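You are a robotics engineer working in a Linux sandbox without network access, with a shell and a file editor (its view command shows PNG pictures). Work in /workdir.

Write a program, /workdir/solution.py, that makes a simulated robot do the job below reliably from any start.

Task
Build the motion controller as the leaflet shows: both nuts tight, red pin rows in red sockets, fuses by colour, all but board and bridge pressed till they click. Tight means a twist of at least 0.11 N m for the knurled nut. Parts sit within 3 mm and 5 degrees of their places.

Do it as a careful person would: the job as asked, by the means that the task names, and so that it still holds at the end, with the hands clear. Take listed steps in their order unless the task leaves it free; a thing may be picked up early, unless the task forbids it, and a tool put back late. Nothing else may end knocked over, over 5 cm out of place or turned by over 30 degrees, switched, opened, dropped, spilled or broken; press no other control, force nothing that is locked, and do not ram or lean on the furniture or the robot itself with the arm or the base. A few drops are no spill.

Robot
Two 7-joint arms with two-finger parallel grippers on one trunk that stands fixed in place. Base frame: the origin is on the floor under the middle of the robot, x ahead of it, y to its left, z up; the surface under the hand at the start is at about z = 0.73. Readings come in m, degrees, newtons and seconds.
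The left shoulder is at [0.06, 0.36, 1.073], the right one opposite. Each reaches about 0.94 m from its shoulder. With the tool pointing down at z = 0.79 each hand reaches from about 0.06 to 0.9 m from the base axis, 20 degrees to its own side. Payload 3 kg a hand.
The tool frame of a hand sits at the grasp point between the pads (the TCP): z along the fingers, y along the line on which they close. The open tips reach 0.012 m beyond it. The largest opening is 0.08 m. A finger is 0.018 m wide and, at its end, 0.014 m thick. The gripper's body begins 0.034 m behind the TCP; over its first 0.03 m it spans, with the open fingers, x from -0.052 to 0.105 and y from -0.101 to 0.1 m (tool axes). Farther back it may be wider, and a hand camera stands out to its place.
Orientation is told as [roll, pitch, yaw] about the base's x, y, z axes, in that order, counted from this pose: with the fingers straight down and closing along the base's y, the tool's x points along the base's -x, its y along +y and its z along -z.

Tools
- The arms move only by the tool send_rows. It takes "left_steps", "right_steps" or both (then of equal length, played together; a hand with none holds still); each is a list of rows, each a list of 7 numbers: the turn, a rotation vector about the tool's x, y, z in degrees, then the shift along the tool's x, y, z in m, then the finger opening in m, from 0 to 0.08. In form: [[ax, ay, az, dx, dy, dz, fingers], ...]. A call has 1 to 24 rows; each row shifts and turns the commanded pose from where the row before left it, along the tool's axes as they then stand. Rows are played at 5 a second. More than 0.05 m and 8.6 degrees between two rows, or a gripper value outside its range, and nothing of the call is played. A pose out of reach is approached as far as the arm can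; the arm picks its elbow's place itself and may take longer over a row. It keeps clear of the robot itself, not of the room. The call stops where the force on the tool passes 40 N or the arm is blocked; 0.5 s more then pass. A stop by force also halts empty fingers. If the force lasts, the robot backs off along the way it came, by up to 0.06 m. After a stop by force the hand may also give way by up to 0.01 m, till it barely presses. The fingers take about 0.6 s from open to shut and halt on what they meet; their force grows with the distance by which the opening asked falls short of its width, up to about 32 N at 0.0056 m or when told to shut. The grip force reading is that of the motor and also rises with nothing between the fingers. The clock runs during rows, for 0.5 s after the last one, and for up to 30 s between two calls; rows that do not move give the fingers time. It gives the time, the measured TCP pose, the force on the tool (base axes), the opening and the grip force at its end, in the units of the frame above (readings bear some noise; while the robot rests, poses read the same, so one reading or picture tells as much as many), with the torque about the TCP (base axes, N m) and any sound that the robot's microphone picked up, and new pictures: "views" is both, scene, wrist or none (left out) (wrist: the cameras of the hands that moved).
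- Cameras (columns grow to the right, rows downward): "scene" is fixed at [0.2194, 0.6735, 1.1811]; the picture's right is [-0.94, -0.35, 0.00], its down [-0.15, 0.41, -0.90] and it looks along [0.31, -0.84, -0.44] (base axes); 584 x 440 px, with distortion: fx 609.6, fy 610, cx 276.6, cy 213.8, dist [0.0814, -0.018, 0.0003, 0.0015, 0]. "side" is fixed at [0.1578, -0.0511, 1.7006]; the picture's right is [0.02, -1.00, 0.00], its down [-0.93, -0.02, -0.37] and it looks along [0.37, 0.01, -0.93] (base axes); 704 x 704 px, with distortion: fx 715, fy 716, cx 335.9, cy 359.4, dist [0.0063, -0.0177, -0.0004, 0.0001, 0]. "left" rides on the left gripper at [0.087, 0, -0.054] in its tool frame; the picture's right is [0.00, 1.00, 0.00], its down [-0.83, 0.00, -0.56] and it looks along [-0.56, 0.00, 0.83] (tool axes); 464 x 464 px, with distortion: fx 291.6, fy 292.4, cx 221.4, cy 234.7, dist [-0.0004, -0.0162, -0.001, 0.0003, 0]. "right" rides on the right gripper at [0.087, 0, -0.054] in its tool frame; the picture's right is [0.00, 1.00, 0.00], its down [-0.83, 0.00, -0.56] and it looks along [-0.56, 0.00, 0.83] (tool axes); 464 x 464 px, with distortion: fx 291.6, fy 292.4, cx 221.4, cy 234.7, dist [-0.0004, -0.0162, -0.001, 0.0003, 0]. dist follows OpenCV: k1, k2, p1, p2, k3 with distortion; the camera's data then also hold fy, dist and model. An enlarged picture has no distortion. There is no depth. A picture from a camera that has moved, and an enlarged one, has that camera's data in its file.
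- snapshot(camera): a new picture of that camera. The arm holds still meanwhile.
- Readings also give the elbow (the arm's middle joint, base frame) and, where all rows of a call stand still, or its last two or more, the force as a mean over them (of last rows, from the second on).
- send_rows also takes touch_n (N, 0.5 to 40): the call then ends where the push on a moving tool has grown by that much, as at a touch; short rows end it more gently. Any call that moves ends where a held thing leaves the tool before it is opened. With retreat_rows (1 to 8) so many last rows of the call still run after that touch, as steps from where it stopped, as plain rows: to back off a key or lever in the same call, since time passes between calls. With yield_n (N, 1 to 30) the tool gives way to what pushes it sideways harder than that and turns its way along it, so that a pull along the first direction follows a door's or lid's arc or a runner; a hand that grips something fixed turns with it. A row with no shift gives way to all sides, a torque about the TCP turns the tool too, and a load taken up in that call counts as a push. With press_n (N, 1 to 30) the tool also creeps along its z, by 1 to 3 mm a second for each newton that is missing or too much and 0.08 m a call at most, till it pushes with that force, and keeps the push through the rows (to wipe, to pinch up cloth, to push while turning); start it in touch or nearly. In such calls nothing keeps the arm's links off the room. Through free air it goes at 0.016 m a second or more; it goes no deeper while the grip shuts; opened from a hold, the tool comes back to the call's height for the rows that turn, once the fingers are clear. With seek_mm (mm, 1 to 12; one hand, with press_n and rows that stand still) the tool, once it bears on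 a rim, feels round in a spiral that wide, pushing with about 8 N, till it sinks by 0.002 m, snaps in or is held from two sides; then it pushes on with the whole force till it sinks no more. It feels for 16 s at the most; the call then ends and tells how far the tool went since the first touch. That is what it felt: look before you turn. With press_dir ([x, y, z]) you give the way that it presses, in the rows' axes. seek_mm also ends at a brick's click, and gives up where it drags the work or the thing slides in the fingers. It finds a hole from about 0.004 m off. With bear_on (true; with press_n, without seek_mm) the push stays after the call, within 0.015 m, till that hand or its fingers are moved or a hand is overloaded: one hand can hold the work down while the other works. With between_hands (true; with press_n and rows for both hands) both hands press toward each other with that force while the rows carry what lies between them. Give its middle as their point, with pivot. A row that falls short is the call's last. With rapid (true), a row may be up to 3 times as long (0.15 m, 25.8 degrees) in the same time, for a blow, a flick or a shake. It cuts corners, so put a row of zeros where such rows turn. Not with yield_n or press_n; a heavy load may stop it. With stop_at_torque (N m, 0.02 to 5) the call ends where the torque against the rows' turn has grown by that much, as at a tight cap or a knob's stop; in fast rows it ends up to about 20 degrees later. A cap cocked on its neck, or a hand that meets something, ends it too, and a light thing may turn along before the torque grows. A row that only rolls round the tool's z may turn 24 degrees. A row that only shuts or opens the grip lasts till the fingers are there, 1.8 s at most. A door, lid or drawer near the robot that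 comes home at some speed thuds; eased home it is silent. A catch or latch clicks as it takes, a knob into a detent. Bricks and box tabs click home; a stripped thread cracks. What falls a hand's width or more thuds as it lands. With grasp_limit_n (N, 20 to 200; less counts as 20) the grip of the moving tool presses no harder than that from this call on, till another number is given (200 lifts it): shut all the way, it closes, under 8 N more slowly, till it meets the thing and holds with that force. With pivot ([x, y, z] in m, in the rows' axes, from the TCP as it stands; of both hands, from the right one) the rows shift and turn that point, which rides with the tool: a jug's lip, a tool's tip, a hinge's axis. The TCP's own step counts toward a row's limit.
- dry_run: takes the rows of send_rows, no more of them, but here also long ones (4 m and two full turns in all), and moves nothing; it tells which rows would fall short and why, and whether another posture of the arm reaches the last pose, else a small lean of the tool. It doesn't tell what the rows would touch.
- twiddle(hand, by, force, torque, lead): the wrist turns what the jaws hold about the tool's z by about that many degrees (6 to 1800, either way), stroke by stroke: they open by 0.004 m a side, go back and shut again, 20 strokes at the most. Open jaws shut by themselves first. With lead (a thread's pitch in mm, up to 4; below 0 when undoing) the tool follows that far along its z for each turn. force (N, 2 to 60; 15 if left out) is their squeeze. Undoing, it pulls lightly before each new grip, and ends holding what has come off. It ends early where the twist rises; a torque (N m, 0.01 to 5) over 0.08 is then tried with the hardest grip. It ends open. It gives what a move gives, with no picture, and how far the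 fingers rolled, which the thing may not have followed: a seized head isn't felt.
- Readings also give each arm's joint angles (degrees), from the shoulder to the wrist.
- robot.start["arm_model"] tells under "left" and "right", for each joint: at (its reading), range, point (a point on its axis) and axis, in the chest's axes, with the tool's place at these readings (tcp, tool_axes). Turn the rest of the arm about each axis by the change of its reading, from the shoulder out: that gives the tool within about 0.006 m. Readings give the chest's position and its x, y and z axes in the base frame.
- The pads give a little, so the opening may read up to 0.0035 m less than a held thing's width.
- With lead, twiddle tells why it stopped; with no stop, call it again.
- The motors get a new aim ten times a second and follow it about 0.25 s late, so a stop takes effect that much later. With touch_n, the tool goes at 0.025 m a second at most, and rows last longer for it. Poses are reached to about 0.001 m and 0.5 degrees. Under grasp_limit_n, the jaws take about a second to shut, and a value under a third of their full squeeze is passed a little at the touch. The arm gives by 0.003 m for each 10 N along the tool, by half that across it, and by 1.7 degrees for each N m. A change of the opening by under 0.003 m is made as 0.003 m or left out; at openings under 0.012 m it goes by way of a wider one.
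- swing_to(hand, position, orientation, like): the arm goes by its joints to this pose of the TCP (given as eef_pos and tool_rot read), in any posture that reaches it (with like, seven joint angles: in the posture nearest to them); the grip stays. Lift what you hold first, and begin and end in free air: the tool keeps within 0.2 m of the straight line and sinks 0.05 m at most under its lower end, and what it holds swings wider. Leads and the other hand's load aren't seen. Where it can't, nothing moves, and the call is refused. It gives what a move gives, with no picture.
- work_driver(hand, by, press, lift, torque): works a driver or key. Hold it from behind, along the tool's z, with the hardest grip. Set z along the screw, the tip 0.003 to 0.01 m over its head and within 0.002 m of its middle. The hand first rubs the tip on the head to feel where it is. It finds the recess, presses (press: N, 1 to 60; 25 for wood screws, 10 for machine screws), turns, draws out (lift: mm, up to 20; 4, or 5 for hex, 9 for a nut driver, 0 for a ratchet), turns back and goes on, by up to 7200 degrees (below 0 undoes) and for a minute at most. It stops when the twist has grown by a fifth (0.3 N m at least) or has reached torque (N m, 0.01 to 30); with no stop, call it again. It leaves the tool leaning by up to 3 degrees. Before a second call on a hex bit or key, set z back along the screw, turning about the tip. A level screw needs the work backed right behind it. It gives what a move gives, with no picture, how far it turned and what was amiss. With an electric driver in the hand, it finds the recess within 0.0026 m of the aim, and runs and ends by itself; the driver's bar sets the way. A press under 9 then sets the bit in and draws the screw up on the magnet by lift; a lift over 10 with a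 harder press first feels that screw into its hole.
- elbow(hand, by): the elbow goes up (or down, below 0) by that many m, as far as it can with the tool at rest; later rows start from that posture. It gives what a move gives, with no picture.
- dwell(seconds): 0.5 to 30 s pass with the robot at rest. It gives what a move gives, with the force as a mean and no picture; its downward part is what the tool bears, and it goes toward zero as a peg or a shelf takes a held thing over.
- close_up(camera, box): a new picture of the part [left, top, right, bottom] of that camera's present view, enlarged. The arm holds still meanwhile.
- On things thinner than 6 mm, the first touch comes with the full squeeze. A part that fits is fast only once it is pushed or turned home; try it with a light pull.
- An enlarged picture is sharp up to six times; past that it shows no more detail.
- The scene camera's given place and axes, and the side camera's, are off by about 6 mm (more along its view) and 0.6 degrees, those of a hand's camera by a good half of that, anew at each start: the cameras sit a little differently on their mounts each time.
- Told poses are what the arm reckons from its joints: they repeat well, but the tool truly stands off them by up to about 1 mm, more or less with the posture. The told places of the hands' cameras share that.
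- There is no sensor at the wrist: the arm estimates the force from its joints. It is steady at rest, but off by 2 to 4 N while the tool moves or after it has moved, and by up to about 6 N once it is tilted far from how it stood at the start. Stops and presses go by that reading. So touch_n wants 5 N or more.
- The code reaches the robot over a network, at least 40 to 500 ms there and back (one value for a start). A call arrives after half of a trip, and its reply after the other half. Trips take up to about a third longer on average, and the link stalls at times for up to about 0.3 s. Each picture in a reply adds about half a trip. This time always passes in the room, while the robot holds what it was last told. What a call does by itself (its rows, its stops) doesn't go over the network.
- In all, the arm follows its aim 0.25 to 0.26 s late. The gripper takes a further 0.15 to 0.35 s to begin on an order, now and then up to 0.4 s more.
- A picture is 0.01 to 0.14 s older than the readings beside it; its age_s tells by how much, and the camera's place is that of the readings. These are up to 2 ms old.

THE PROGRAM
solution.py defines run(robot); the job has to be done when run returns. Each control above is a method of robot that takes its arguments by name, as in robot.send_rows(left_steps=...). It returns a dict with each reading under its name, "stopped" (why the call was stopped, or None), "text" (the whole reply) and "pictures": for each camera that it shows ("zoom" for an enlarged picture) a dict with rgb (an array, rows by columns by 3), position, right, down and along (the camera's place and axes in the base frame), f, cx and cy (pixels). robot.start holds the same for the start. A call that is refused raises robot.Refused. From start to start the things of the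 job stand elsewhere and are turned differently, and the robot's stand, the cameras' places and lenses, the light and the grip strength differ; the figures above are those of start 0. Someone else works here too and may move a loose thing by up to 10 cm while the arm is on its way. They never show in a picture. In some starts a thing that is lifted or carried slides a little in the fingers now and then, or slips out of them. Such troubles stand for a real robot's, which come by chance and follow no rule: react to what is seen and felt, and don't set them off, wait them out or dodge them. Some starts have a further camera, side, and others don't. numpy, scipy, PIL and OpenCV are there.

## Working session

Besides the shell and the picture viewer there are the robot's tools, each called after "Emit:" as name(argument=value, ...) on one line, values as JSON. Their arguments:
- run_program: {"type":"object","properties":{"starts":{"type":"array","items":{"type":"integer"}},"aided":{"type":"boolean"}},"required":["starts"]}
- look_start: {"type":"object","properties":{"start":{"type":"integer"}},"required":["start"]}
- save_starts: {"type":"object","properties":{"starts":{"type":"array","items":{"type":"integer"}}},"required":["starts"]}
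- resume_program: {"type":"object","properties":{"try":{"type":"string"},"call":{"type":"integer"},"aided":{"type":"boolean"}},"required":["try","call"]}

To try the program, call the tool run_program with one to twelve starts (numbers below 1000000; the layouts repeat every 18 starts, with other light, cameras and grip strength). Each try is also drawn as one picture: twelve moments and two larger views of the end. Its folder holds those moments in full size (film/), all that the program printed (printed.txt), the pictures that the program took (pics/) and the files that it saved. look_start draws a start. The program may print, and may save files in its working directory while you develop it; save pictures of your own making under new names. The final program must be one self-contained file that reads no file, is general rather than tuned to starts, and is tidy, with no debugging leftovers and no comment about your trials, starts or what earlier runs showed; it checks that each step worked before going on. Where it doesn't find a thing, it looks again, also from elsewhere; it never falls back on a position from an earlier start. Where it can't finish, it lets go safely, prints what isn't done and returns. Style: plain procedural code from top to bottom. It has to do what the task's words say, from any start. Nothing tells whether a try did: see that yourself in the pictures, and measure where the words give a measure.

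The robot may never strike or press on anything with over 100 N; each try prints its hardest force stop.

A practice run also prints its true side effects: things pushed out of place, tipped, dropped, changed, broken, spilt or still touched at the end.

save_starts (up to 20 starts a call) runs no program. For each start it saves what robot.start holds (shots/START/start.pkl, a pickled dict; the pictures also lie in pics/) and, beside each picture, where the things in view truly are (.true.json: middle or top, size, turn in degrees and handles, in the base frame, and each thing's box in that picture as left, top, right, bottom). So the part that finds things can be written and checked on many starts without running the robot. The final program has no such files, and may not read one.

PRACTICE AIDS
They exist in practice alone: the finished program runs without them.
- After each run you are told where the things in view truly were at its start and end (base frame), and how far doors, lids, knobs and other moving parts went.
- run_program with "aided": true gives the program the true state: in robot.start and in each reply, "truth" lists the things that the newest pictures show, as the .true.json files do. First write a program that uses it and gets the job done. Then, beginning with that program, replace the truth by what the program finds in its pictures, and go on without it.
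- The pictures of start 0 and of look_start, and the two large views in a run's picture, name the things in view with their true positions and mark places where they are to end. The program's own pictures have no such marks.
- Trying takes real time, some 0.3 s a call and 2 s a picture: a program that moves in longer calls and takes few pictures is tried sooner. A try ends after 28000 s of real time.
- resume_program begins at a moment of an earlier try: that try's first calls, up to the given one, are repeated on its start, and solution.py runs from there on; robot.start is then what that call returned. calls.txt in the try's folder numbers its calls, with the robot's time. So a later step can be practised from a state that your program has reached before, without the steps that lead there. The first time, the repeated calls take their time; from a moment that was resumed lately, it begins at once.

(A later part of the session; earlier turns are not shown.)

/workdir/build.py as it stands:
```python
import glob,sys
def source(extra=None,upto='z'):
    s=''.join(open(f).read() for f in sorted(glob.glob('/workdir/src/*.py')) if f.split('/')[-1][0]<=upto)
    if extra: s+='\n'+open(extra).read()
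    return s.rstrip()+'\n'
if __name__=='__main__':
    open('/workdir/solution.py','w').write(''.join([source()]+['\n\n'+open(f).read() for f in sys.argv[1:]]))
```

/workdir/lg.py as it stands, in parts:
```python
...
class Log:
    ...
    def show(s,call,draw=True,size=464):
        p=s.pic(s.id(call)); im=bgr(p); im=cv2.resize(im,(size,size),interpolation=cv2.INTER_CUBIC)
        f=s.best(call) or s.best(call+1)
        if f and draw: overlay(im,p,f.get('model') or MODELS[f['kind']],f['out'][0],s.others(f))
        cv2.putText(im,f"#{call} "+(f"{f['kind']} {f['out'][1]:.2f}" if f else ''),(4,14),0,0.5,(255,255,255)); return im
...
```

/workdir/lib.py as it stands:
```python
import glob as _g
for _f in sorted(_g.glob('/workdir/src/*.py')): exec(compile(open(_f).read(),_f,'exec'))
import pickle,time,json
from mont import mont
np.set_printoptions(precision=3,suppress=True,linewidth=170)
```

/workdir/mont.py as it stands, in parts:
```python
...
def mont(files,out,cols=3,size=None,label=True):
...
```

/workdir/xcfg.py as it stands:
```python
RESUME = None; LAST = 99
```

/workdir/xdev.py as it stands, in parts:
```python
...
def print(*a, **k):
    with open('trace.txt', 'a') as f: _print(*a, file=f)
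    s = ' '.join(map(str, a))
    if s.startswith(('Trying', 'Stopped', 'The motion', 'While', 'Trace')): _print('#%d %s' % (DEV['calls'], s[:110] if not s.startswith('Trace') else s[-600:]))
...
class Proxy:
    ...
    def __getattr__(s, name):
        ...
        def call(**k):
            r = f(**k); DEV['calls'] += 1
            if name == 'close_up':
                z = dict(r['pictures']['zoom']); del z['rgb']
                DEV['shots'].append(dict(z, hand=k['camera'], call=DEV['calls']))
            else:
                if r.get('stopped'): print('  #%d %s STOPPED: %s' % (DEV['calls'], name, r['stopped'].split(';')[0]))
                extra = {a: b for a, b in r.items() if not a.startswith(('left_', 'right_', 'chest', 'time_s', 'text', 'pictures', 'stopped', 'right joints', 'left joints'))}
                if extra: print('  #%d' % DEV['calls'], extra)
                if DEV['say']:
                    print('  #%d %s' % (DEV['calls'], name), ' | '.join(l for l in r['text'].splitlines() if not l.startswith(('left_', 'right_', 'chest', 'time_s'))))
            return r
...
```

```bash
cd /workdir && ls -l --time-style=full-iso runs/023*/film.png runs/023*/trace.txt | awk '{print $7,$9}' | cut -c1-8,19-; sed -n '/enter 9 red/,$p' runs/023_start2/trace.txt | cut -c1-130 | head -52
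```

```text
00:00:00 runs/023_start0/film.png
05:33:54 runs/023_start0/trace.txt
00:00:00 runs/023_start2/film.png
05:20:18 runs/023_start2/trace.txt
00:00:00 runs/023_start3/film.png
05:40:46 runs/023_start3/trace.txt
00:00:00 runs/023_start4/film.png
05:25:38 runs/023_start4/trace.txt
00:00:00 runs/023_start5/film.png
05:29:54 runs/023_start5/trace.txt
00:00:00 runs/023_start6/film.png
04:57:57 runs/023_start6/trace.txt
#446 t=1079 cpu=75 enter 9 red fuse left
  #448 measure_held left [-0.   0.  -0.2  0.2 -0.6  0.1] 0.83
  #449 measure_controller left [ 2.1 -0.4 -0.4  0.1  0.2 -0.1] 0.81
  #451 measure_held left [-0.  -0.  -0.  -0.  -0.1  0.1] 0.91
  #453 measure_controller left [ 0.   0.2  0.  -0.1 -0.   0. ] 0.75
  #455 send_rows STOPPED: stopped in row 5 (left hand): the force on the tool changed by as much as was asked
  #455 height 5.3 off [-0.2 -0.2] F [ 1.2 -0.4 -0.1] gap 4.5
  #456 height 4.4 off [ 0.4 -0.2] F [-2.1  2.9  9.6] gap 4.5
#457 t=1092 cpu=76 look_across left
  #462 measure_held left [ 0.9 -0.   0.5  0.2  0.4 -0.1] 0.79
  #465 measure_held left [ 0.1  0.   0.2 -0.2 -2.1 -0.1] 0.78
  #466 measure_controller left [ 0.3 -1.1 -0.1  0.1  0.1  0.4] 0.80
  #468 measure_held left [ 0.  -0.  -0.  -0.1 -0.2 -0. ] 0.85
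  #470 measure_controller left [ 0.2  0.4  0.1 -0.  -0.1  0.1] 0.74
  #472 send_rows STOPPED: stopped in row 4 (left hand): the force on the tool changed by as much as was asked
  #472 height 5.8 off [0.5 0.1] F [0.8 0.3 0.6] gap 4.5
  #472 height 5.8 off [0.5 0.1] F [0.8 0.3 0.6] gap 4.5
  #473 send_rows STOPPED: stopped in row 6 (left hand): it sank and bears again, or is held from two sides
  #473 {'the left tool went since the first touch': [0.0013, -0.0013, -0.0017]}
  #473 height 4.3 off [ 1.8 -1.5] F [-1.4  1.1 -1.3] gap 4.5
#474 t=1126 cpu=78 look_across left
  #479 measure_held left [-0.5  0.2 -0.   0.9  3.3  0.3] 0.73
  #482 measure_held left [ 0.  -0.   0.1  0.2 -1.6  0.1] 0.86
  #483 measure_controller left [-0.6 -0.4 -0.1  0.   0.1  0.1] 0.78
  #485 measure_held left [ 0.  -0.  -0.  -0.  -0.5  0.2] 0.84
  #487 measure_controller left [ 0.3  0.4  0.  -0.1 -0.1  0. ] 0.74
  #489 send_rows STOPPED: stopped in row 5 (left hand): the force on the tool changed by as much as was asked
  #489 height 6.4 off [ 0.6 -0.4] F [-0.4  1.5  0. ] gap 4.5
  #489 height 6.4 off [ 0.6 -0.4] F [-0.4  1.5  0. ] gap 4.5
  #490 send_rows STOPPED: stopped in row 6 (left hand): it sank and bears again, or is held from two sides
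  #490 {'the left tool went since the first touch': [0.0005, -0.001, -0.0018]}
  #490 height 4.4 off [ 1.  -1.3] F [0.3 3.1 0.6] gap 4.5
#491 t=1158 cpu=80 look_across left
  #496 measure_held left [-0.3  0.1 -0.   1.   1.9  0.7] 0.70
  #499 measure_held left [-0.1 -0.  -0.   0.2 -0.4  0.2] 0.71
  #500 measure_controller left [ 0.2 -0.1 -0.1  0.   0.1 -0.3] 0.79
  #502 measure_held left [-0.1 -0.  -0.   0.  -0.   0. ] 0.78
  #504 measure_controller left [ 0.1  0.1  0.  -0.1 -0.1  0.1] 0.75
  #506 send_rows STOPPED: stopped in row 5 (left hand): the force on the tool changed by as much as was asked
  #506 height 6.2 off [ 0.3 -0.1] F [1.7 0.7 0.9] gap 4.5
  #506 height 6.2 off [ 0.3 -0.1] F [1.7 0.7 0.9] gap 4.5
  #507 send_rows STOPPED: stopped in row 6 (left hand): it sank and bears again, or is held from two sides
  #507 {'the left tool went since the first touch': [0.0007, 0.0015, -0.0018]}
  #507 height 4.3 off [1.1 1.2] F [ 0.6  0.3 -0.3] gap 4.5
#508 TROUBLE in enter: the red fuse does not go into its seat
Trying again: the red fuse does not go into its seat.
Trying again: there is no room to lay the red fuse down.
Trying again: there is no room to lay the red fuse down.
Trying again: there is no room to lay the red fuse down.
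Trying again: there is no room to lay the red fuse down.
Stopped: there is no room to lay the red fuse down.
While clearing the hands: there is no room to lay the red fuse down.
```

```bash
cd /workdir && sed -n '/CHECKPOINT 9 /,$p' runs/023_start5/trace.txt | grep -v "stops so far': '2, the hardest at 40 N'}\|measure_loose\|measure_controller\|measure_anew [lr]\|as much as" | cut -c1-120 | uniq | head -150
```

```text
CHECKPOINT 9 call 555 time 1051.1
#555 t=1051 cpu=88 relocate red fuse at [0.5378, -0.4629, 0.7323] up 0.03
#555 t=1051 cpu=91 pick red fuse at [0.5378, -0.4629, 0.7323] up 0.03 right cost 3.2 w 19.5
  #562 closed gap 18.5 grip 25.9
  #564 measure_held right [ 0.2  0.  -0.1  0.   0.  -0. ] 0.67
#564 t=1066 cpu=91 put_down [0.479, 0.102, 0.732]
  #568 measure_held right [ 0.3  0.2 -0.   0.  -0.   0.1] 0.96
#572 t=1085 cpu=93 pick red fuse at [0.4793, 0.1023, 0.7323] up 0.04 left cost 2.8 w 18.4
  #580 closed gap 17.1 grip 26.2
  #582 measure_held left [-0.  -0.6 -0.   0.1 -0.   0.2] 0.75
#582 t=1102 cpu=93 pass_over left
  #584 measure_held left [ 0.  -0.  -0.   0.  -0.2  0. ] 0.78
  #587 pass_over right [1.9 0.4 0.6 0.1 0.2 0.2] 0.65
  #589 pass_over right [ 0.3 -0.  -0.7 -0.2  0.1  0.2] 0.58
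  #591 closed gap 4.6 grip 25.9
#593 t=1118 cpu=93 look_across right
  #598 measure_held right [-1.2  0.  -0.2  0.2  0.5  0.1] 0.70
#599 t=1131 cpu=94 enter 9 red fuse right
  #601 measure_held right [-0.2  0.   1.7  0.1  2.6  0. ] 0.73
  #604 measure_held right [  0.7   0.   -0.4   0.1 -11.5   0.1] 0.63
#604 t=1137 cpu=95 look_across right
  #609 measure_held right [ 0.  -0.  -3.5 -0.   8.5  0. ] 0.68
  #612 measure_held right [ 0.  -0.   3.  -0.1 -0.1  0.1] 0.72
#612 t=1152 cpu=96 look_across right
  #616 measure_held right [-0.  0.  0. -0.  1. -0.] 0.64
  #619 measure_held right [-0.  -0.1 -0.  -0.1 -0.5  0. ] 0.70
  #622 measure_held right [-0.   0.1  0.   0.2  0.2 -0.1] 0.70
  #626 height 5.0 off [-0.2  0.4] F [-1.5  1.3  3.6] gap 4.6
  #627 height 4.8 off [-0.1  0.4] F [-4.4 -0.5 11.8] gap 4.6
  #628 send_rows STOPPED: stopped in row 6 (right hand): it sank and bears again, or is held from two sides
  #628 height 3.6 off [-1.  -2.5] F [-4.7 -1.1  1.4] gap 4.6
#629 t=1183 cpu=98 look_across right
  #634 measure_held right [-1.1  0.  -3.1 -0.  -0.9  0. ] 0.65
  #637 measure_held right [-0.1 -0.1  4.1 -0.1  3.1  0.1] 0.70
#637 TROUBLE in enter: the red fuse does not go into its seat
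Trying again: the red fuse does not go into its seat.
#637 t=1197 cpu=100 put_down [0.559, 0.078, 0.739]
  #640 measure_held right [ 0.2 -0.  -0.1  0.1 -0.2 -0. ] 0.82
#644 t=1213 cpu=100 find_again red fuse at [0.5593, 0.0777, 0.7392] up 0.03
#658 t=1231 cpu=102 pick red fuse at [0.551, 0.084, 0.7409] up 0.02 right cost 3.1 w 4.6
  #666 closed gap 4.9 grip 25.8
  #668 measure_held right [-0.1  0.1  0.   0.   4.1  0.2] 0.68
#668 t=1247 cpu=102 pass_over right
  #670 measure_held right [-0.   0.   0.   0.  -0.  -0.1] 0.65
#670 TROUBLE in pass_over: the red fuse sits too deep in the fingers
Trying again: the red fuse sits too deep in the fingers.
#670 t=1250 cpu=103 put_down [0.477, 0.097, 0.739]
  #672 measure_held right [ 0.1  0.   0.7  0.4 14.8  0.1] 0.68
#676 t=1264 cpu=103 find_again red fuse at [0.477, 0.0968, 0.7392] up 0.03
#693 t=1287 cpu=106 pick red fuse at [0.476, 0.0971, 0.7398] up 0.03 left cost 1.2 w 4.6
  #700 closed gap 4.2 grip 25.9
  #702 measure_held left [ 0.3  0.   0.  -0.1 -0.8  0. ] 0.73
#702 t=1302 cpu=106 pass_over left
  #704 measure_held left [-0.  -0.  -0.  -0.1  0.2 -0. ] 0.77
  #707 pass_over right [ 1.7 -1.1  1.3  0.1 -0.1  0.7] 0.49
  #709 pass_over right [-0.5  0.3  0.7  0.7  0.2  0.3] 0.54
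  #711 closed gap 4.6 grip 26.1
#713 t=1319 cpu=107 look_across right
  #717 measure_held right [-0.  -0.1  0.1 -0.   0.9  0. ] 0.61
#718 t=1330 cpu=107 enter 9 red fuse right
  #720 measure_held right [-0.1 -0.1  0.  -0.4 -0.1  0.1] 0.69
  #723 measure_held right [-0.1  0.1  0.   0.2  0.2 -0.1] 0.65
  #727 height 5.4 off [0.5 0.4] F [-0.8  0.6  1.8] gap 4.6
  #728 height 4.8 off [0.5 0.6] F [-1.8 -0.4  7.2] gap 4.6
#729 t=1343 cpu=108 look_across right
  #734 measure_held right [ 0.  -0.   0.   0.1  0.1  0. ] 0.62
  #737 measure_held right [ 0.  -0.1 -0.  -0.4 -0.7  0. ] 0.72
  #740 measure_held right [-0.1  0.1  0.   0.3  0.5 -0.1] 0.64
  #744 height 5.0 off [ 0.  -0.4] F [-0.7  0.6  2.2] gap 4.6
  #745 height 4.5 off [ 0.2 -0.2] F [-4.2 -0.3 11.5] gap 4.6
  #746 send_rows STOPPED: stopped in row 6 (right hand): it sank and bears again, or is held from two sides
  #746 height 2.5 off [0.1 0.6] F [ 1.5  2.1 -0.5] gap 4.6
CHECKPOINT 10 call 749 time 1381.9
#749 t=1382 cpu=111 pick blue fuse at [0.5791, -0.2386, 0.7324] up 0.03 right cost 3.0 w 18.4
  #756 closed gap 17.1 grip 26.2
  #758 measure_held right [-0.1  0.5  0.  -0.2 -0.1  0.1] 0.75
#758 t=1396 cpu=112 pass_over right
  #760 measure_held right [ 0.   0.   0.   0.  -0.2  0.1] 0.78
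  #763 pass_over left [ 2.3 -1.4  0.2  0.6  0.  -0.1] 0.63
  #765 pass_over left [-0.1 -0.4 -0.2 -1.9 -0.2 -0.1] 0.56
  #767 closed gap 4.6 grip 26.0
#769 t=1412 cpu=112 look_across left
  #774 measure_held left [ 0.9 -0.4  0.  -0.6 -0.3 -0.4] 0.53
#775 t=1430 cpu=113 enter 10 blue fuse left
  #777 measure_held left [-0.   0.   0.3 -0.7 -1.   0.2] 0.55
  #780 measure_held left [ 0.  -0.1  0.  -0.6  0.4  0.1] 0.68
  #784 height 5.7 off [-0.2 -0.1] F [2.  1.1 0.6] gap 4.6
#785 t=1443 cpu=114 look_across left
  #790 measure_held left [-0.   0.  -0.3  0.3  0.4 -0. ] 0.59
  #793 measure_held left [0.  0.1 0.3 0.  0.5 0.2] 0.67
  #796 measure_held left [-0.   0.1  0.1  0.2 -0.7  0.1] 0.67
  #800 height 5.7 off [-0.3  0.1] F [ 1.8 -0.1  0.1] gap 4.6
  #801 send_rows STOPPED: stopped in row 6 (left hand): it sank and bears again, or is held from two sides
  #801 height 0.4 off [-0.   1.2] F [2.  1.6 0.6] gap 4.6
CHECKPOINT 11 call 803 time 1478.9
#803 t=1479 cpu=117 pick yellow fuse at [0.4644, -0.2649, 0.7323] up 0.03 right cost 2.9 w 18.4
  #810 closed gap 17.1 grip 25.9
  #812 measure_held right [-0.1 -0.  -0.  -0.   0.1 -0.1] 0.84
#812 t=1491 cpu=117 pass_over right
  #815 measure_held right [ 0.  -0.   0.  -0.2 -0.1  0. ] 0.76
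  #818 pass_over left [ 1.1 -1.1 -0.3  0.  -0.2 -0.5] 0.74
  #820 pass_over left [-0.4 -0.1 -0.6  0.  -0.1  0.1] 0.53
  #822 closed gap 4.6 grip 26.3
#824 t=1509 cpu=118 look_across left
  #829 measure_held left [ 1.   0.2  0.6  1.  -0.6 -0.1] 0.59
#830 t=1528 cpu=119 enter 11 yellow fuse left
  #832 measure_held left [-0.1  0.1  0.1  0.6  0.2 -0.2] 0.50
  #835 measure_held left [-0.1 -0.   0.   0.   0.2 -0.1] 0.74
  #839 height 5.9 off [-0.3 -0.3] F [0.5 0.5 1.5] gap 4.6
#840 t=1541 cpu=120 look_across left
  #845 measure_held left [ 0.3  0.  -0.3 -0.1 -0.3 -0.1] 0.53
  #848 measure_held left [-0.1 -0.   0.3 -0.2 -0.2 -0.2] 0.62
  #851 measure_held left [-0.1  0.1  0.   0.2  0.4 -0.1] 0.65
  #855 height 5.1 off [-0.6 -0.5] F [0.6 0.4 3.4] gap 4.6
  #856 height 5.1 off [-0.5 -0.5] F [-0.7  2.5  8.4] gap 4.6
  #857 send_rows STOPPED: stopped in row 6 (left hand): it sank and bears again, or is held from two sides
  #857 height 0.8 off [-1.2  0.4] F [2.  0.7 1.2] gap 4.6
CHECKPOINT 12 call 859 time 1587.6
#859 t=1588 cpu=124 pick block at [0.5813, -0.1508, 0.7365] up 0.00 left cost 1.8 w 17.0
  #866 closed gap 16.1 grip 26.1
  #868 measure_held left [ 0.  -0.   0.2  0.4  0.1 -0.1] 0.93
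#868 t=1602 cpu=124 pass_over left
  #870 measure_held left [-0.  -0.2  0.2 -0.  -0.  -0. ] 0.96
  #873 pass_over right [ 0.5 -0.2  1.6 -0.2  0.2  0.2] 0.79
  #875 pass_over right [ 0.2  0.1  0.3  0.2 -0.1  0. ] 0.60
  #877 closed gap 12.3 grip 26.4
  #881 measure_held right [ 0.4  0.1  0.1 -0.2 -0.3  0.3] 0.75
#881 t=1625 cpu=125 enter 12 block right
  #883 measure_held right [ 0.1 -0.   0.1  0.1 -0.  -0.1] 0.84
  #886 measure_held right [ 0.1  0.   0.1  0.2 -0.  -0.1] 0.85
  #890 height 1.8 off [ 0.2 -0.2] F [-0.6  0.   1.6] gap 12.3
  #891 height 1.5 off [ 0.4 -0.2] F [-3.4 -3.2 13. ] gap 12.3
CHECKPOINT 13 call 894 time 1646.2
#894 t=1646 cpu=127 pick block at [0.3047, -0.2218, 0.7365] up -0.00 left cost 2.6 w 17.0
#895 TROUBLE in pick: the left arm has no free way
Trying again: the left arm has no free way.
#895 t=1650 cpu=129 pick block at [0.3047, -0.2218, 0.7365] up -0.00 left cost 3.8 w 17.0
#895 TROUBLE in pick: the left arm has no free way
Trying again: the left arm has no free way.
#895 t=1650 cpu=131 pick block at [0.3047, -0.2218, 0.7365] up -0.00 right cost 3.7 w 17.0
  #902 closed gap 15.7 grip 26.2
  #904 measure_held right [ 0.1  0.3  0.6  0.6 -0.2 -0.1] 0.70
#904 t=1665 cpu=131 pass_over right
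  #906 measure_held right [ 0.   0.5  0.1  0.7 -0.  -0.1] 0.79
  #909 pass_over left [ 1.8 -0.2  1.6 -1.   0.1 -0. ] 0.80
  #911 pass_over left [ 0.3  0.1 -0.4  0.  -0.1  0. ] 0.62
  #913 closed gap 12.3 grip 25.9
  #917 measure_held left [-0.2  0.1  0.2  0.4  0.   0. ] 0.85
#917 t=1686 cpu=132 enter 13 block left
  #919 measure_held left [-0.3  0.   0.2  0.   0.1 -0. ] 0.88
```

```bash
cd /workdir && export OMP_NUM_THREADS=1; python3 - <<'E'
from lg import *
L=Log('023_start2'); L5=Log('023_start5')
print([z['call'] for z in L.shots if 440<z['call']<475])
mont([L.show(451),L.show(453,False),L.show(461),L5.show(604),L5.show(612),L5.show(616)],'v/a.jpg',3,464)
E
```

```text
[444, 445, 448, 449, 451, 452, 453, 461, 462, 465, 466, 468, 469, 470]
```

View /workdir/v/a.jpg

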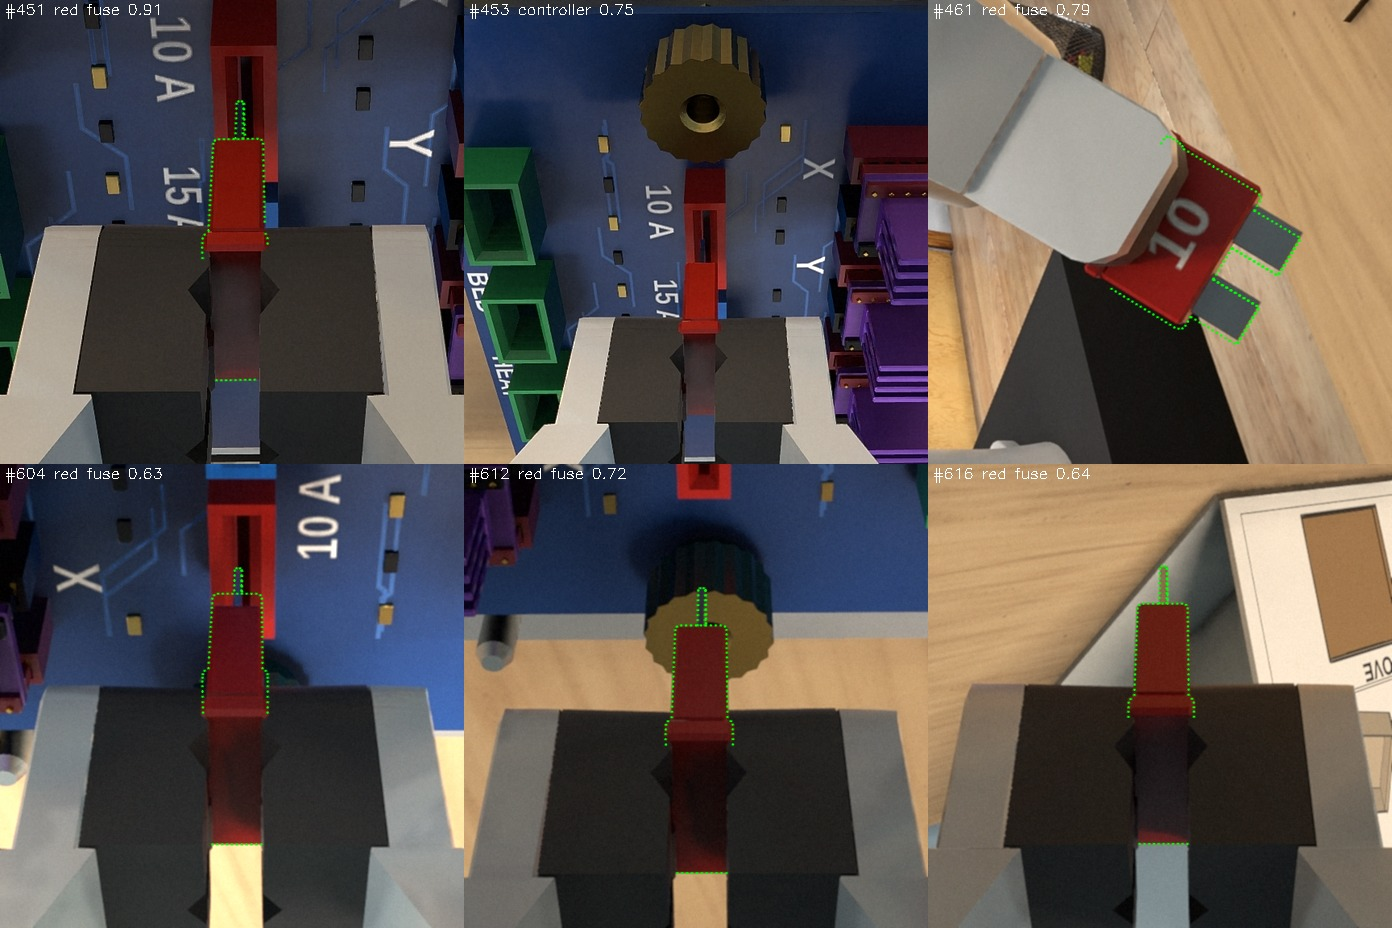

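```bash
cd /workdir && sed -i "s/extra = {a: b for a, b in r.items() if not a.startswith(('left_', 'right_', 'chest', 'time_s', 'text', 'pictures', 'stopped', 'right joints', 'left joints'))}/extra = {a[:40]: str(b)[:90] for a, b in r.items() if not a.startswith(('left_', 'right_', 'chest', 'time_s', 'text', 'pictures', 'stop', 'right joints', 'left joints'))}/" xdev.py; sed -n '/enter 1 nut/,/CHECKPOINT 3/p' runs/023_start5/trace.txt | grep -v "{'stops so far': '., the hardest at 40 N'}\|height_seen\|twist" | sed "s/'stops so far': '., the hardest at 40 N', //" | cut -c1-130 | uniq | head -60; grep -h "heard" runs/023_start5/trace.txt | sed "s/'stops so far': '., the hardest at 40 N', //" | cut -c1-60 | tr '\n' ' '; export OMP_NUM_THREADS=1; python3 lg.py 023_start5 -80 -85 -90 -597 -608 -633
```

```text
#66 t=109 cpu=36 enter 1 nut right
  #69 measure_held right [-0.1  0.1 -0.1 -0.   0.5  0. ] 0.91
  #70 measure_controller right [ 0.6  2.5  1.6  0.  -0.1  0.5] 0.73
  #72 measure_held right [-0.   0.1 -0.1  0.1  0.3  0.1] 0.85
  #74 measure_controller right [-0.2 -0.1 -0.2 -0.2  0.1  0. ] 0.75
  #76 send_rows STOPPED: stopped in row 6 (right hand): the force on the tool changed by as much as was asked
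  #76 height 4.9 off [0.1 0.5] F [1.4 0.  0. ] gap 16.8
#77 t=124 cpu=37 tighten 
  #79 twiddle STOPPED: the force on the tool passed its limit at 40 N (the readings are from after the stop)
  #79 {'fingers rolled': 560.0, 'strokes': 4}
  #81 measure_controller right [-0.3  2.2  0.1  0.  -0.  -1.1] 0.77
  height seen 3.46
  #84 twiddle STOPPED: the force on the tool passed its limit at 40 N (the readings are from after the stop)
  #84 {'fingers rolled': 920.0, 'strokes': 6}
  #86 measure_controller right [ 1.5 -0.3  0.   0.  -0.   0.3] 0.81
  height seen 1.95
  #89 {'fingers rolled': 762.0, 'strokes': 7}
  #91 measure_controller right [-0.9  0.1 -0.  -0.  -0.  -0.1] 0.79
  height seen 0.23
CHECKPOINT 2 call 148 time 388.0
#148 t=388 cpu=39 pick nut at [0.4422, -0.4047, 0.73] up 1.00 right cost 0.5 w 17.8
  #151 measure_loose right [-0.2  1.2  0.  -0.   0.1  6. ] 0.89
  #153 measure_loose right [-0.4 -0.1  0.8 -0.1  0.2  3.5] 0.84
  #155 closed gap 17.1 grip 25.6
  #157 measure_held right [-0.1 -0.2 -0.1 -0.2  0.4 -0.1] 0.88
#157 t=401 cpu=40 enter 2 nut right
  #159 measure_held right [-0.1 -0.1  0.1  0.1 -0.3 -0.1] 0.89
  #160 measure_controller right [-0.  -0.  -0.7  0.   0.1  0.1] 0.74
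  #162 measure_held right [-0.1 -0.   0.1  0.1 -0.1 -0.1] 0.91
  #164 measure_controller right [-0.4 -0.1  0.3  0.   0.1 -0. ] 0.66
  #166 send_rows STOPPED: stopped in row 5 (right hand): the force on the tool changed by as much as was asked
  #166 height 7.2 off [0.5 0.9] F [-1.1 -1.4  2. ] gap 17.1
  #167 height 4.2 off [0.3 0.3] F [-5.5 -3.2 10.7] gap 17.1
#168 t=416 cpu=41 tighten 
  #170 twiddle STOPPED: the grip shut on nothing
  #170 {'fingers rolled': 190.0, 'strokes': 2}
  #172 measure_controller right [-9.3 -2.4 -0.3  0.   0.  -0.1] 0.05
  height seen None
  #175 twiddle STOPPED: the jaws are shut, and hold nothing
  #175 {'fingers rolled': 0.0, 'strokes': 0}
  #177 measure_controller right [-10.6  -2.7  -0.4   0.    0.   -0.1] 0.05
  height seen None
  #180 twiddle STOPPED: the jaws are shut, and hold nothing
  #180 {'fingers rolled': 0.0, 'strokes': 0}
  #182 measure_controller right [-11.8  -2.6  -0.3  -0.   -0.   -0.1] 0.05
  height seen None
  #185 twiddle STOPPED: the jaws are shut, and hold nothing
  #185 {'fingers rolled': 0.0, 'strokes': 0}
  #187 measure_controller right [-10.6  -2.8  -0.3   0.    0.    0. ] 0.05
  height seen None
  #190 twiddle STOPPED: the jaws are shut, and hold nothing
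  #190 {'fingers rolled': 0.0, 'strokes': 0}
  #192 measure_controller right [-9.7 -2.3 -0.4 -0.   0.  -0.3] 0.05
  height seen None
  #195 twiddle STOPPED: the jaws are shut, and hold nothing
  #195 {'fingers rolled': 0.0, 'strokes': 0}
  #197 measure_controller right [-9.4 -2.6 -0.2 -0.  -0.  -0.1] 0.05
  height seen None
CHECKPOINT 3 call 290 time 614.2
  #340 {'heard': 'snap', 'stops so far': '2, the hardest at    #376 {'heard': 'snap', 'stops so far': '2, the hardest at    #412 {'heard': 'snap', 'stops so far': '2, the hardest at    #449 {'heard': 'snap', 'stops so far': '2, the hardest at    #501 {'heard': 'snap', 'stops so far': '2, the hardest at    #553 {'heard': 'snap', 'stops so far': '2, the hardest at    #747 {'heard': 'snap', 'stops so far': '2, the hardest at    #801 {'the left tool went since the first touch': [0.0001,   #857 {'the left tool went since the first touch': [-0.0009   #892 {'heard': 'snap', 'stops so far': '2, the hardest at    #929 {'heard': 'snap', 'stops so far': '2, the hardest at    #983 {'heard': 'snap', 'stops so far': '2, the hardest at  Traceback (most recent call last):
  File "/workdir/lg.py", line 26, in <module>
    L=Log(sys.argv[1]); ims=[L.show(abs(int(c)),int(c)>0) for c in sys.argv[2:]]
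                             ~~~~~~^^^^^^^^^^^^^^^^^^^^^^
  File "/workdir/lg.py", line 15, in show
    p=s.pic(s.id(call)); im=bgr(p); im=cv2.resize(im,(size,size),interpolation=cv2.INTER_CUBIC)
            ~~~~^^^^^^
  File "/workdir/lg.py", line 10, in id
    def id(s,call): return [i for i,z in enumerate(s.shots) if z['call']==call][0]
                           ~~~~~~~~~~~~~~~~~~~~~~~~~~~~~~~~~~~~~~~~~~~~~~~~~~~~^^^
IndexError: list index out of range
```

```bash
cd /workdir; ls; wc -l src/*.py; cat mk.sh; cat xdev.py; cat xrun.py
```

```text
build.py
cal0.py
cal1.py
cal2.py
dat.py
data0.pkl
e1.py
e2.py
e3.py
e4.py
ed.py
he0.npy
lg.py
lib.py
lib0.py
mk.sh
mock0.py
mont.py
ortho0.py
pics
room0.py
runs
s_all.py
s_drv.py
s_fin.py
s_psu.py
shape.py
shots
solution.py
src
start0
survey.pkl
sv.py
t1.py
t10.py
t11.py
t12.py
t2.py
t3.py
t4.py
t5.py
t6.py
t7.py
t8.py
t9.py
t_arm.py
truth.py
u1.py
v
x1.py
x2.py
x3.py
xcfg.py
xdev.py
xf.py
xrun.py
    94 src/a_head.py
   164 src/b_arm.py
   290 src/c_model.py
   129 src/d_parts.py
   238 src/e_motion.py
    87 src/f_look.py
   205 src/g_survey.py
   336 src/h_plan.py
   200 src/i_measure.py
   203 src/j_handle.py
   224 src/k_seat.py
  2170 total
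#!/bin/bash
# mk.sh [RUN STEP [LAST]]: dev build
cd /workdir
if [ -n "$1" ] && [ "$1" != "-" ]; then
  d=$(ls -d runs/$1_*); echo "RESUME = ('/workdir/$d/cp_$2.pkl', $2); LAST = ${3:-99}" > xcfg.py
  echo $d; grep "CHECKPOINT $2 " $d/printed.txt $d/trace.txt 2>/dev/null
else echo "RESUME = None; LAST = ${3:-99}" > xcfg.py; fi
python3 build.py xdev.py xcfg.py xrun.py
import pickle, time, os, sys
np.set_printoptions(precision=2, suppress=True, linewidth=170)
_print = print
def print(*a, **k):
    with open('trace.txt', 'a') as f: _print(*a, file=f)
    s = ' '.join(map(str, a))
    if s.startswith(('Trying', 'Stopped', 'The motion', 'While', 'Trace')): _print('#%d %s' % (DEV['calls'], s[:110] if not s.startswith('Trace') else s[-600:]))
DEV = dict(calls=0, say=False, shots=[], fits=[], draw=True)
class Proxy:
    def __init__(s, robot): s._r = robot; s.Refused = robot.Refused; s.start = robot.start
    def __getattr__(s, name):
        f = getattr(s._r, name)
        def call(**k):
            r = f(**k); DEV['calls'] += 1
            if name == 'close_up':
                z = dict(r['pictures']['zoom']); del z['rgb']
                DEV['shots'].append(dict(z, hand=k['camera'], call=DEV['calls']))
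            else:
                if r.get('stopped'): print('  #%d %s STOPPED: %s' % (DEV['calls'], name, r['stopped'].split(';')[0]))
                extra = {a[:40]: str(b)[:90] for a, b in r.items() if not a.startswith(('left_', 'right_', 'chest', 'time_s', 'text', 'pictures', 'stop', 'right joints', 'left joints'))}
                if extra: print('  #%d' % DEV['calls'], extra)
                if DEV['say']:
                    print('  #%d %s' % (DEV['calls'], name), ' | '.join(l for l in r['text'].splitlines() if not l.startswith(('left_', 'right_', 'chest', 'time_s'))))
            return r
        return call
_take = take_picture
def take_picture(hand, box):
    p = _take(hand, box); p['id'] = len(DEV['shots']) - 1; DEV['shots'][-1].update(pose=p['pose'], gains=arms[hand]['gains']); return p
_fit = fit_pose
def kind_of(model): return next((k for k, m in MODELS.items() if m is model), None)
def fit_pose(pictures, model, place, slack, others=(), axes=None, windows=(6, 4, 2.5, 1.5)):
    out = _fit(pictures, model, place, slack, others, axes, windows)
    if DEV.get('log') and kind_of(model):
        DEV['fits'].append(dict(model=model if kind_of(model) == 'controller' else None, ids=[p['id'] for p in pictures], kind=kind_of(model), start=place, slack=slack, axes=axes, out=out, call=DEV['calls'],
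                                others=[(kind_of(m) or -2 * m['high'][0, 1], p) for m, p in others]))
    return out
def _wrap(name, show):
    f = globals()[name]
    def g(*a, **k):
        pre = show(a, k, None, None); out = f(*a, **k); show(a, k, out, pre); return out
    globals()[name] = g
def delta(a, b):
    v = to_vector(inverse(a) @ b); return np.r_[v[:3] / MM, np.degrees(v[3:])].round(1)
_wrap('identify', lambda a, k, out, pre: a[1]['pose'] if out is None else print('  #%d %s %s %s %.2f' % (DEV['calls'], sys._getframe(2).f_code.co_name, a[2], delta(pre, out[0]), out[1])))
def checkpoint(name):
    keep = {k: v for k, v in state.items() if k not in ('robot', 'reply')}
    pickle.dump(dict(things=things, arms=arms, state=keep, calls=DEV['calls']), open(f'cp_{name}.pkl', 'wb')); finish()
    print('CHECKPOINT', name, 'call', DEV['calls'], 'time', state['reply']['time_s'])
def restore(robot, path):
    cv2.setNumThreads(1); d = pickle.load(open(path, 'rb')); things[:] = d['things']; arms.update(d['arms']); state.update(d['state'], robot=Proxy(robot), reply=robot.start); DEV.update(calls=d['calls'], log=True)
def finish():
    pickle.dump(dict(shots=DEV['shots'], fits=DEV['fits']), open('log.pkl', 'wb'))
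import traceback
def _trace(name, show):
    f = globals()[name]
    def g(*a, **k):
        print('#%d t=%.0f cpu=%.0f %s %s' % (DEV['calls'], state['reply']['time_s'], time.process_time(), name, show(*a)), flush=True)
        try: return f(*a, **k)
        except Trouble as t:
            print('#%d TROUBLE in %s: %s' % (DEV['calls'], name, t), flush=True); raise
    globals()[name] = g
def _where(t): return '%s at %s up %.2f' % (t['kind'], t['pose'][:3, 3].round(4).tolist(), t['pose'][2, 2])
_trace('pick', lambda t, w: _where(t) + ' %s cost %.1f w %.1f' % (w['hand'], w['cost'], w['grip']['width'] / MM))
_trace('put_down', lambda p: str(p['spot'][:3, 3].round(3).tolist()))
_trace('pass_over', lambda g, *a: g)
_trace('relocate', lambda t, *a: _where(t))
_trace('find_again', lambda t: _where(t))
_trace('measure_anew', lambda t, g: _where(t))
_trace('look_across', lambda h: h)
_trace('find_controller', lambda: '')
_trace('enter', lambda s, w: '%d %s %s' % (s, STEPS[s][0], w['hand']))
_trace('press_on_top', lambda h, t: t['kind'])
_trace('tighten', lambda *a: '')
_height_over = height_over
def height_over(hand, tool):
    h = _height_over(hand, tool); print('  #%d height %.1f off %s F %s gap %.1f' % (DEV['calls'], h / MM, ((arms[hand]['at'] - tool)[:2, 3] / MM).round(1), reading(hand, 'force').round(1), reading(hand, 'finger_gap') / MM)); return h
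_twist = twist_held
def twist_held(*a):
    t = _twist(*a); print('  #%d twist %.3f' % (DEV['calls'], t)); return t
_sj = swing_joints
def swing_joints(hand, place, angles, splits=2):
    if splits == 1: print('  #%d SPLIT' % DEV['calls'], hand, posture(hand).round(0).tolist(), angles.round(0).tolist(), posture(OTHER[hand]).round(0).tolist())
    return _sj(hand, place, angles, splits)
_co = close_on
def close_on(hand, *a):
    _co(hand, *a); print('  #%d closed gap %.1f grip %.1f' % (DEV['calls'], reading(hand, 'finger_gap') / MM, reading(hand, 'grasp_force')))
_height_seen = height_seen
def height_seen(*a):
    h = _height_seen(*a); print('  height seen', None if h is None else round(h / MM, 2)); return h

def run(robot):
    first = -3
    if RESUME:
        restore(robot, RESUME[0]); first = RESUME[1]
    else:
        begin(Proxy(robot))
    DEV['log'] = True
    try:
        for step in range(first, min(LAST, len(STEPS))):
            if step < 0: persist((survey, find_controller, make_room)[step + 3])
            else: persist(carry_out, step)
            if step == -3: DEV['fits'].clear()
            checkpoint(str(step + 1))
        print("The motion controller is built.")
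    except Trouble as trouble:
        print(f"Stopped: {trouble}.")
    except Exception:
        print(traceback.format_exc()); finish(); return
    finish()
    clear_hands()
```

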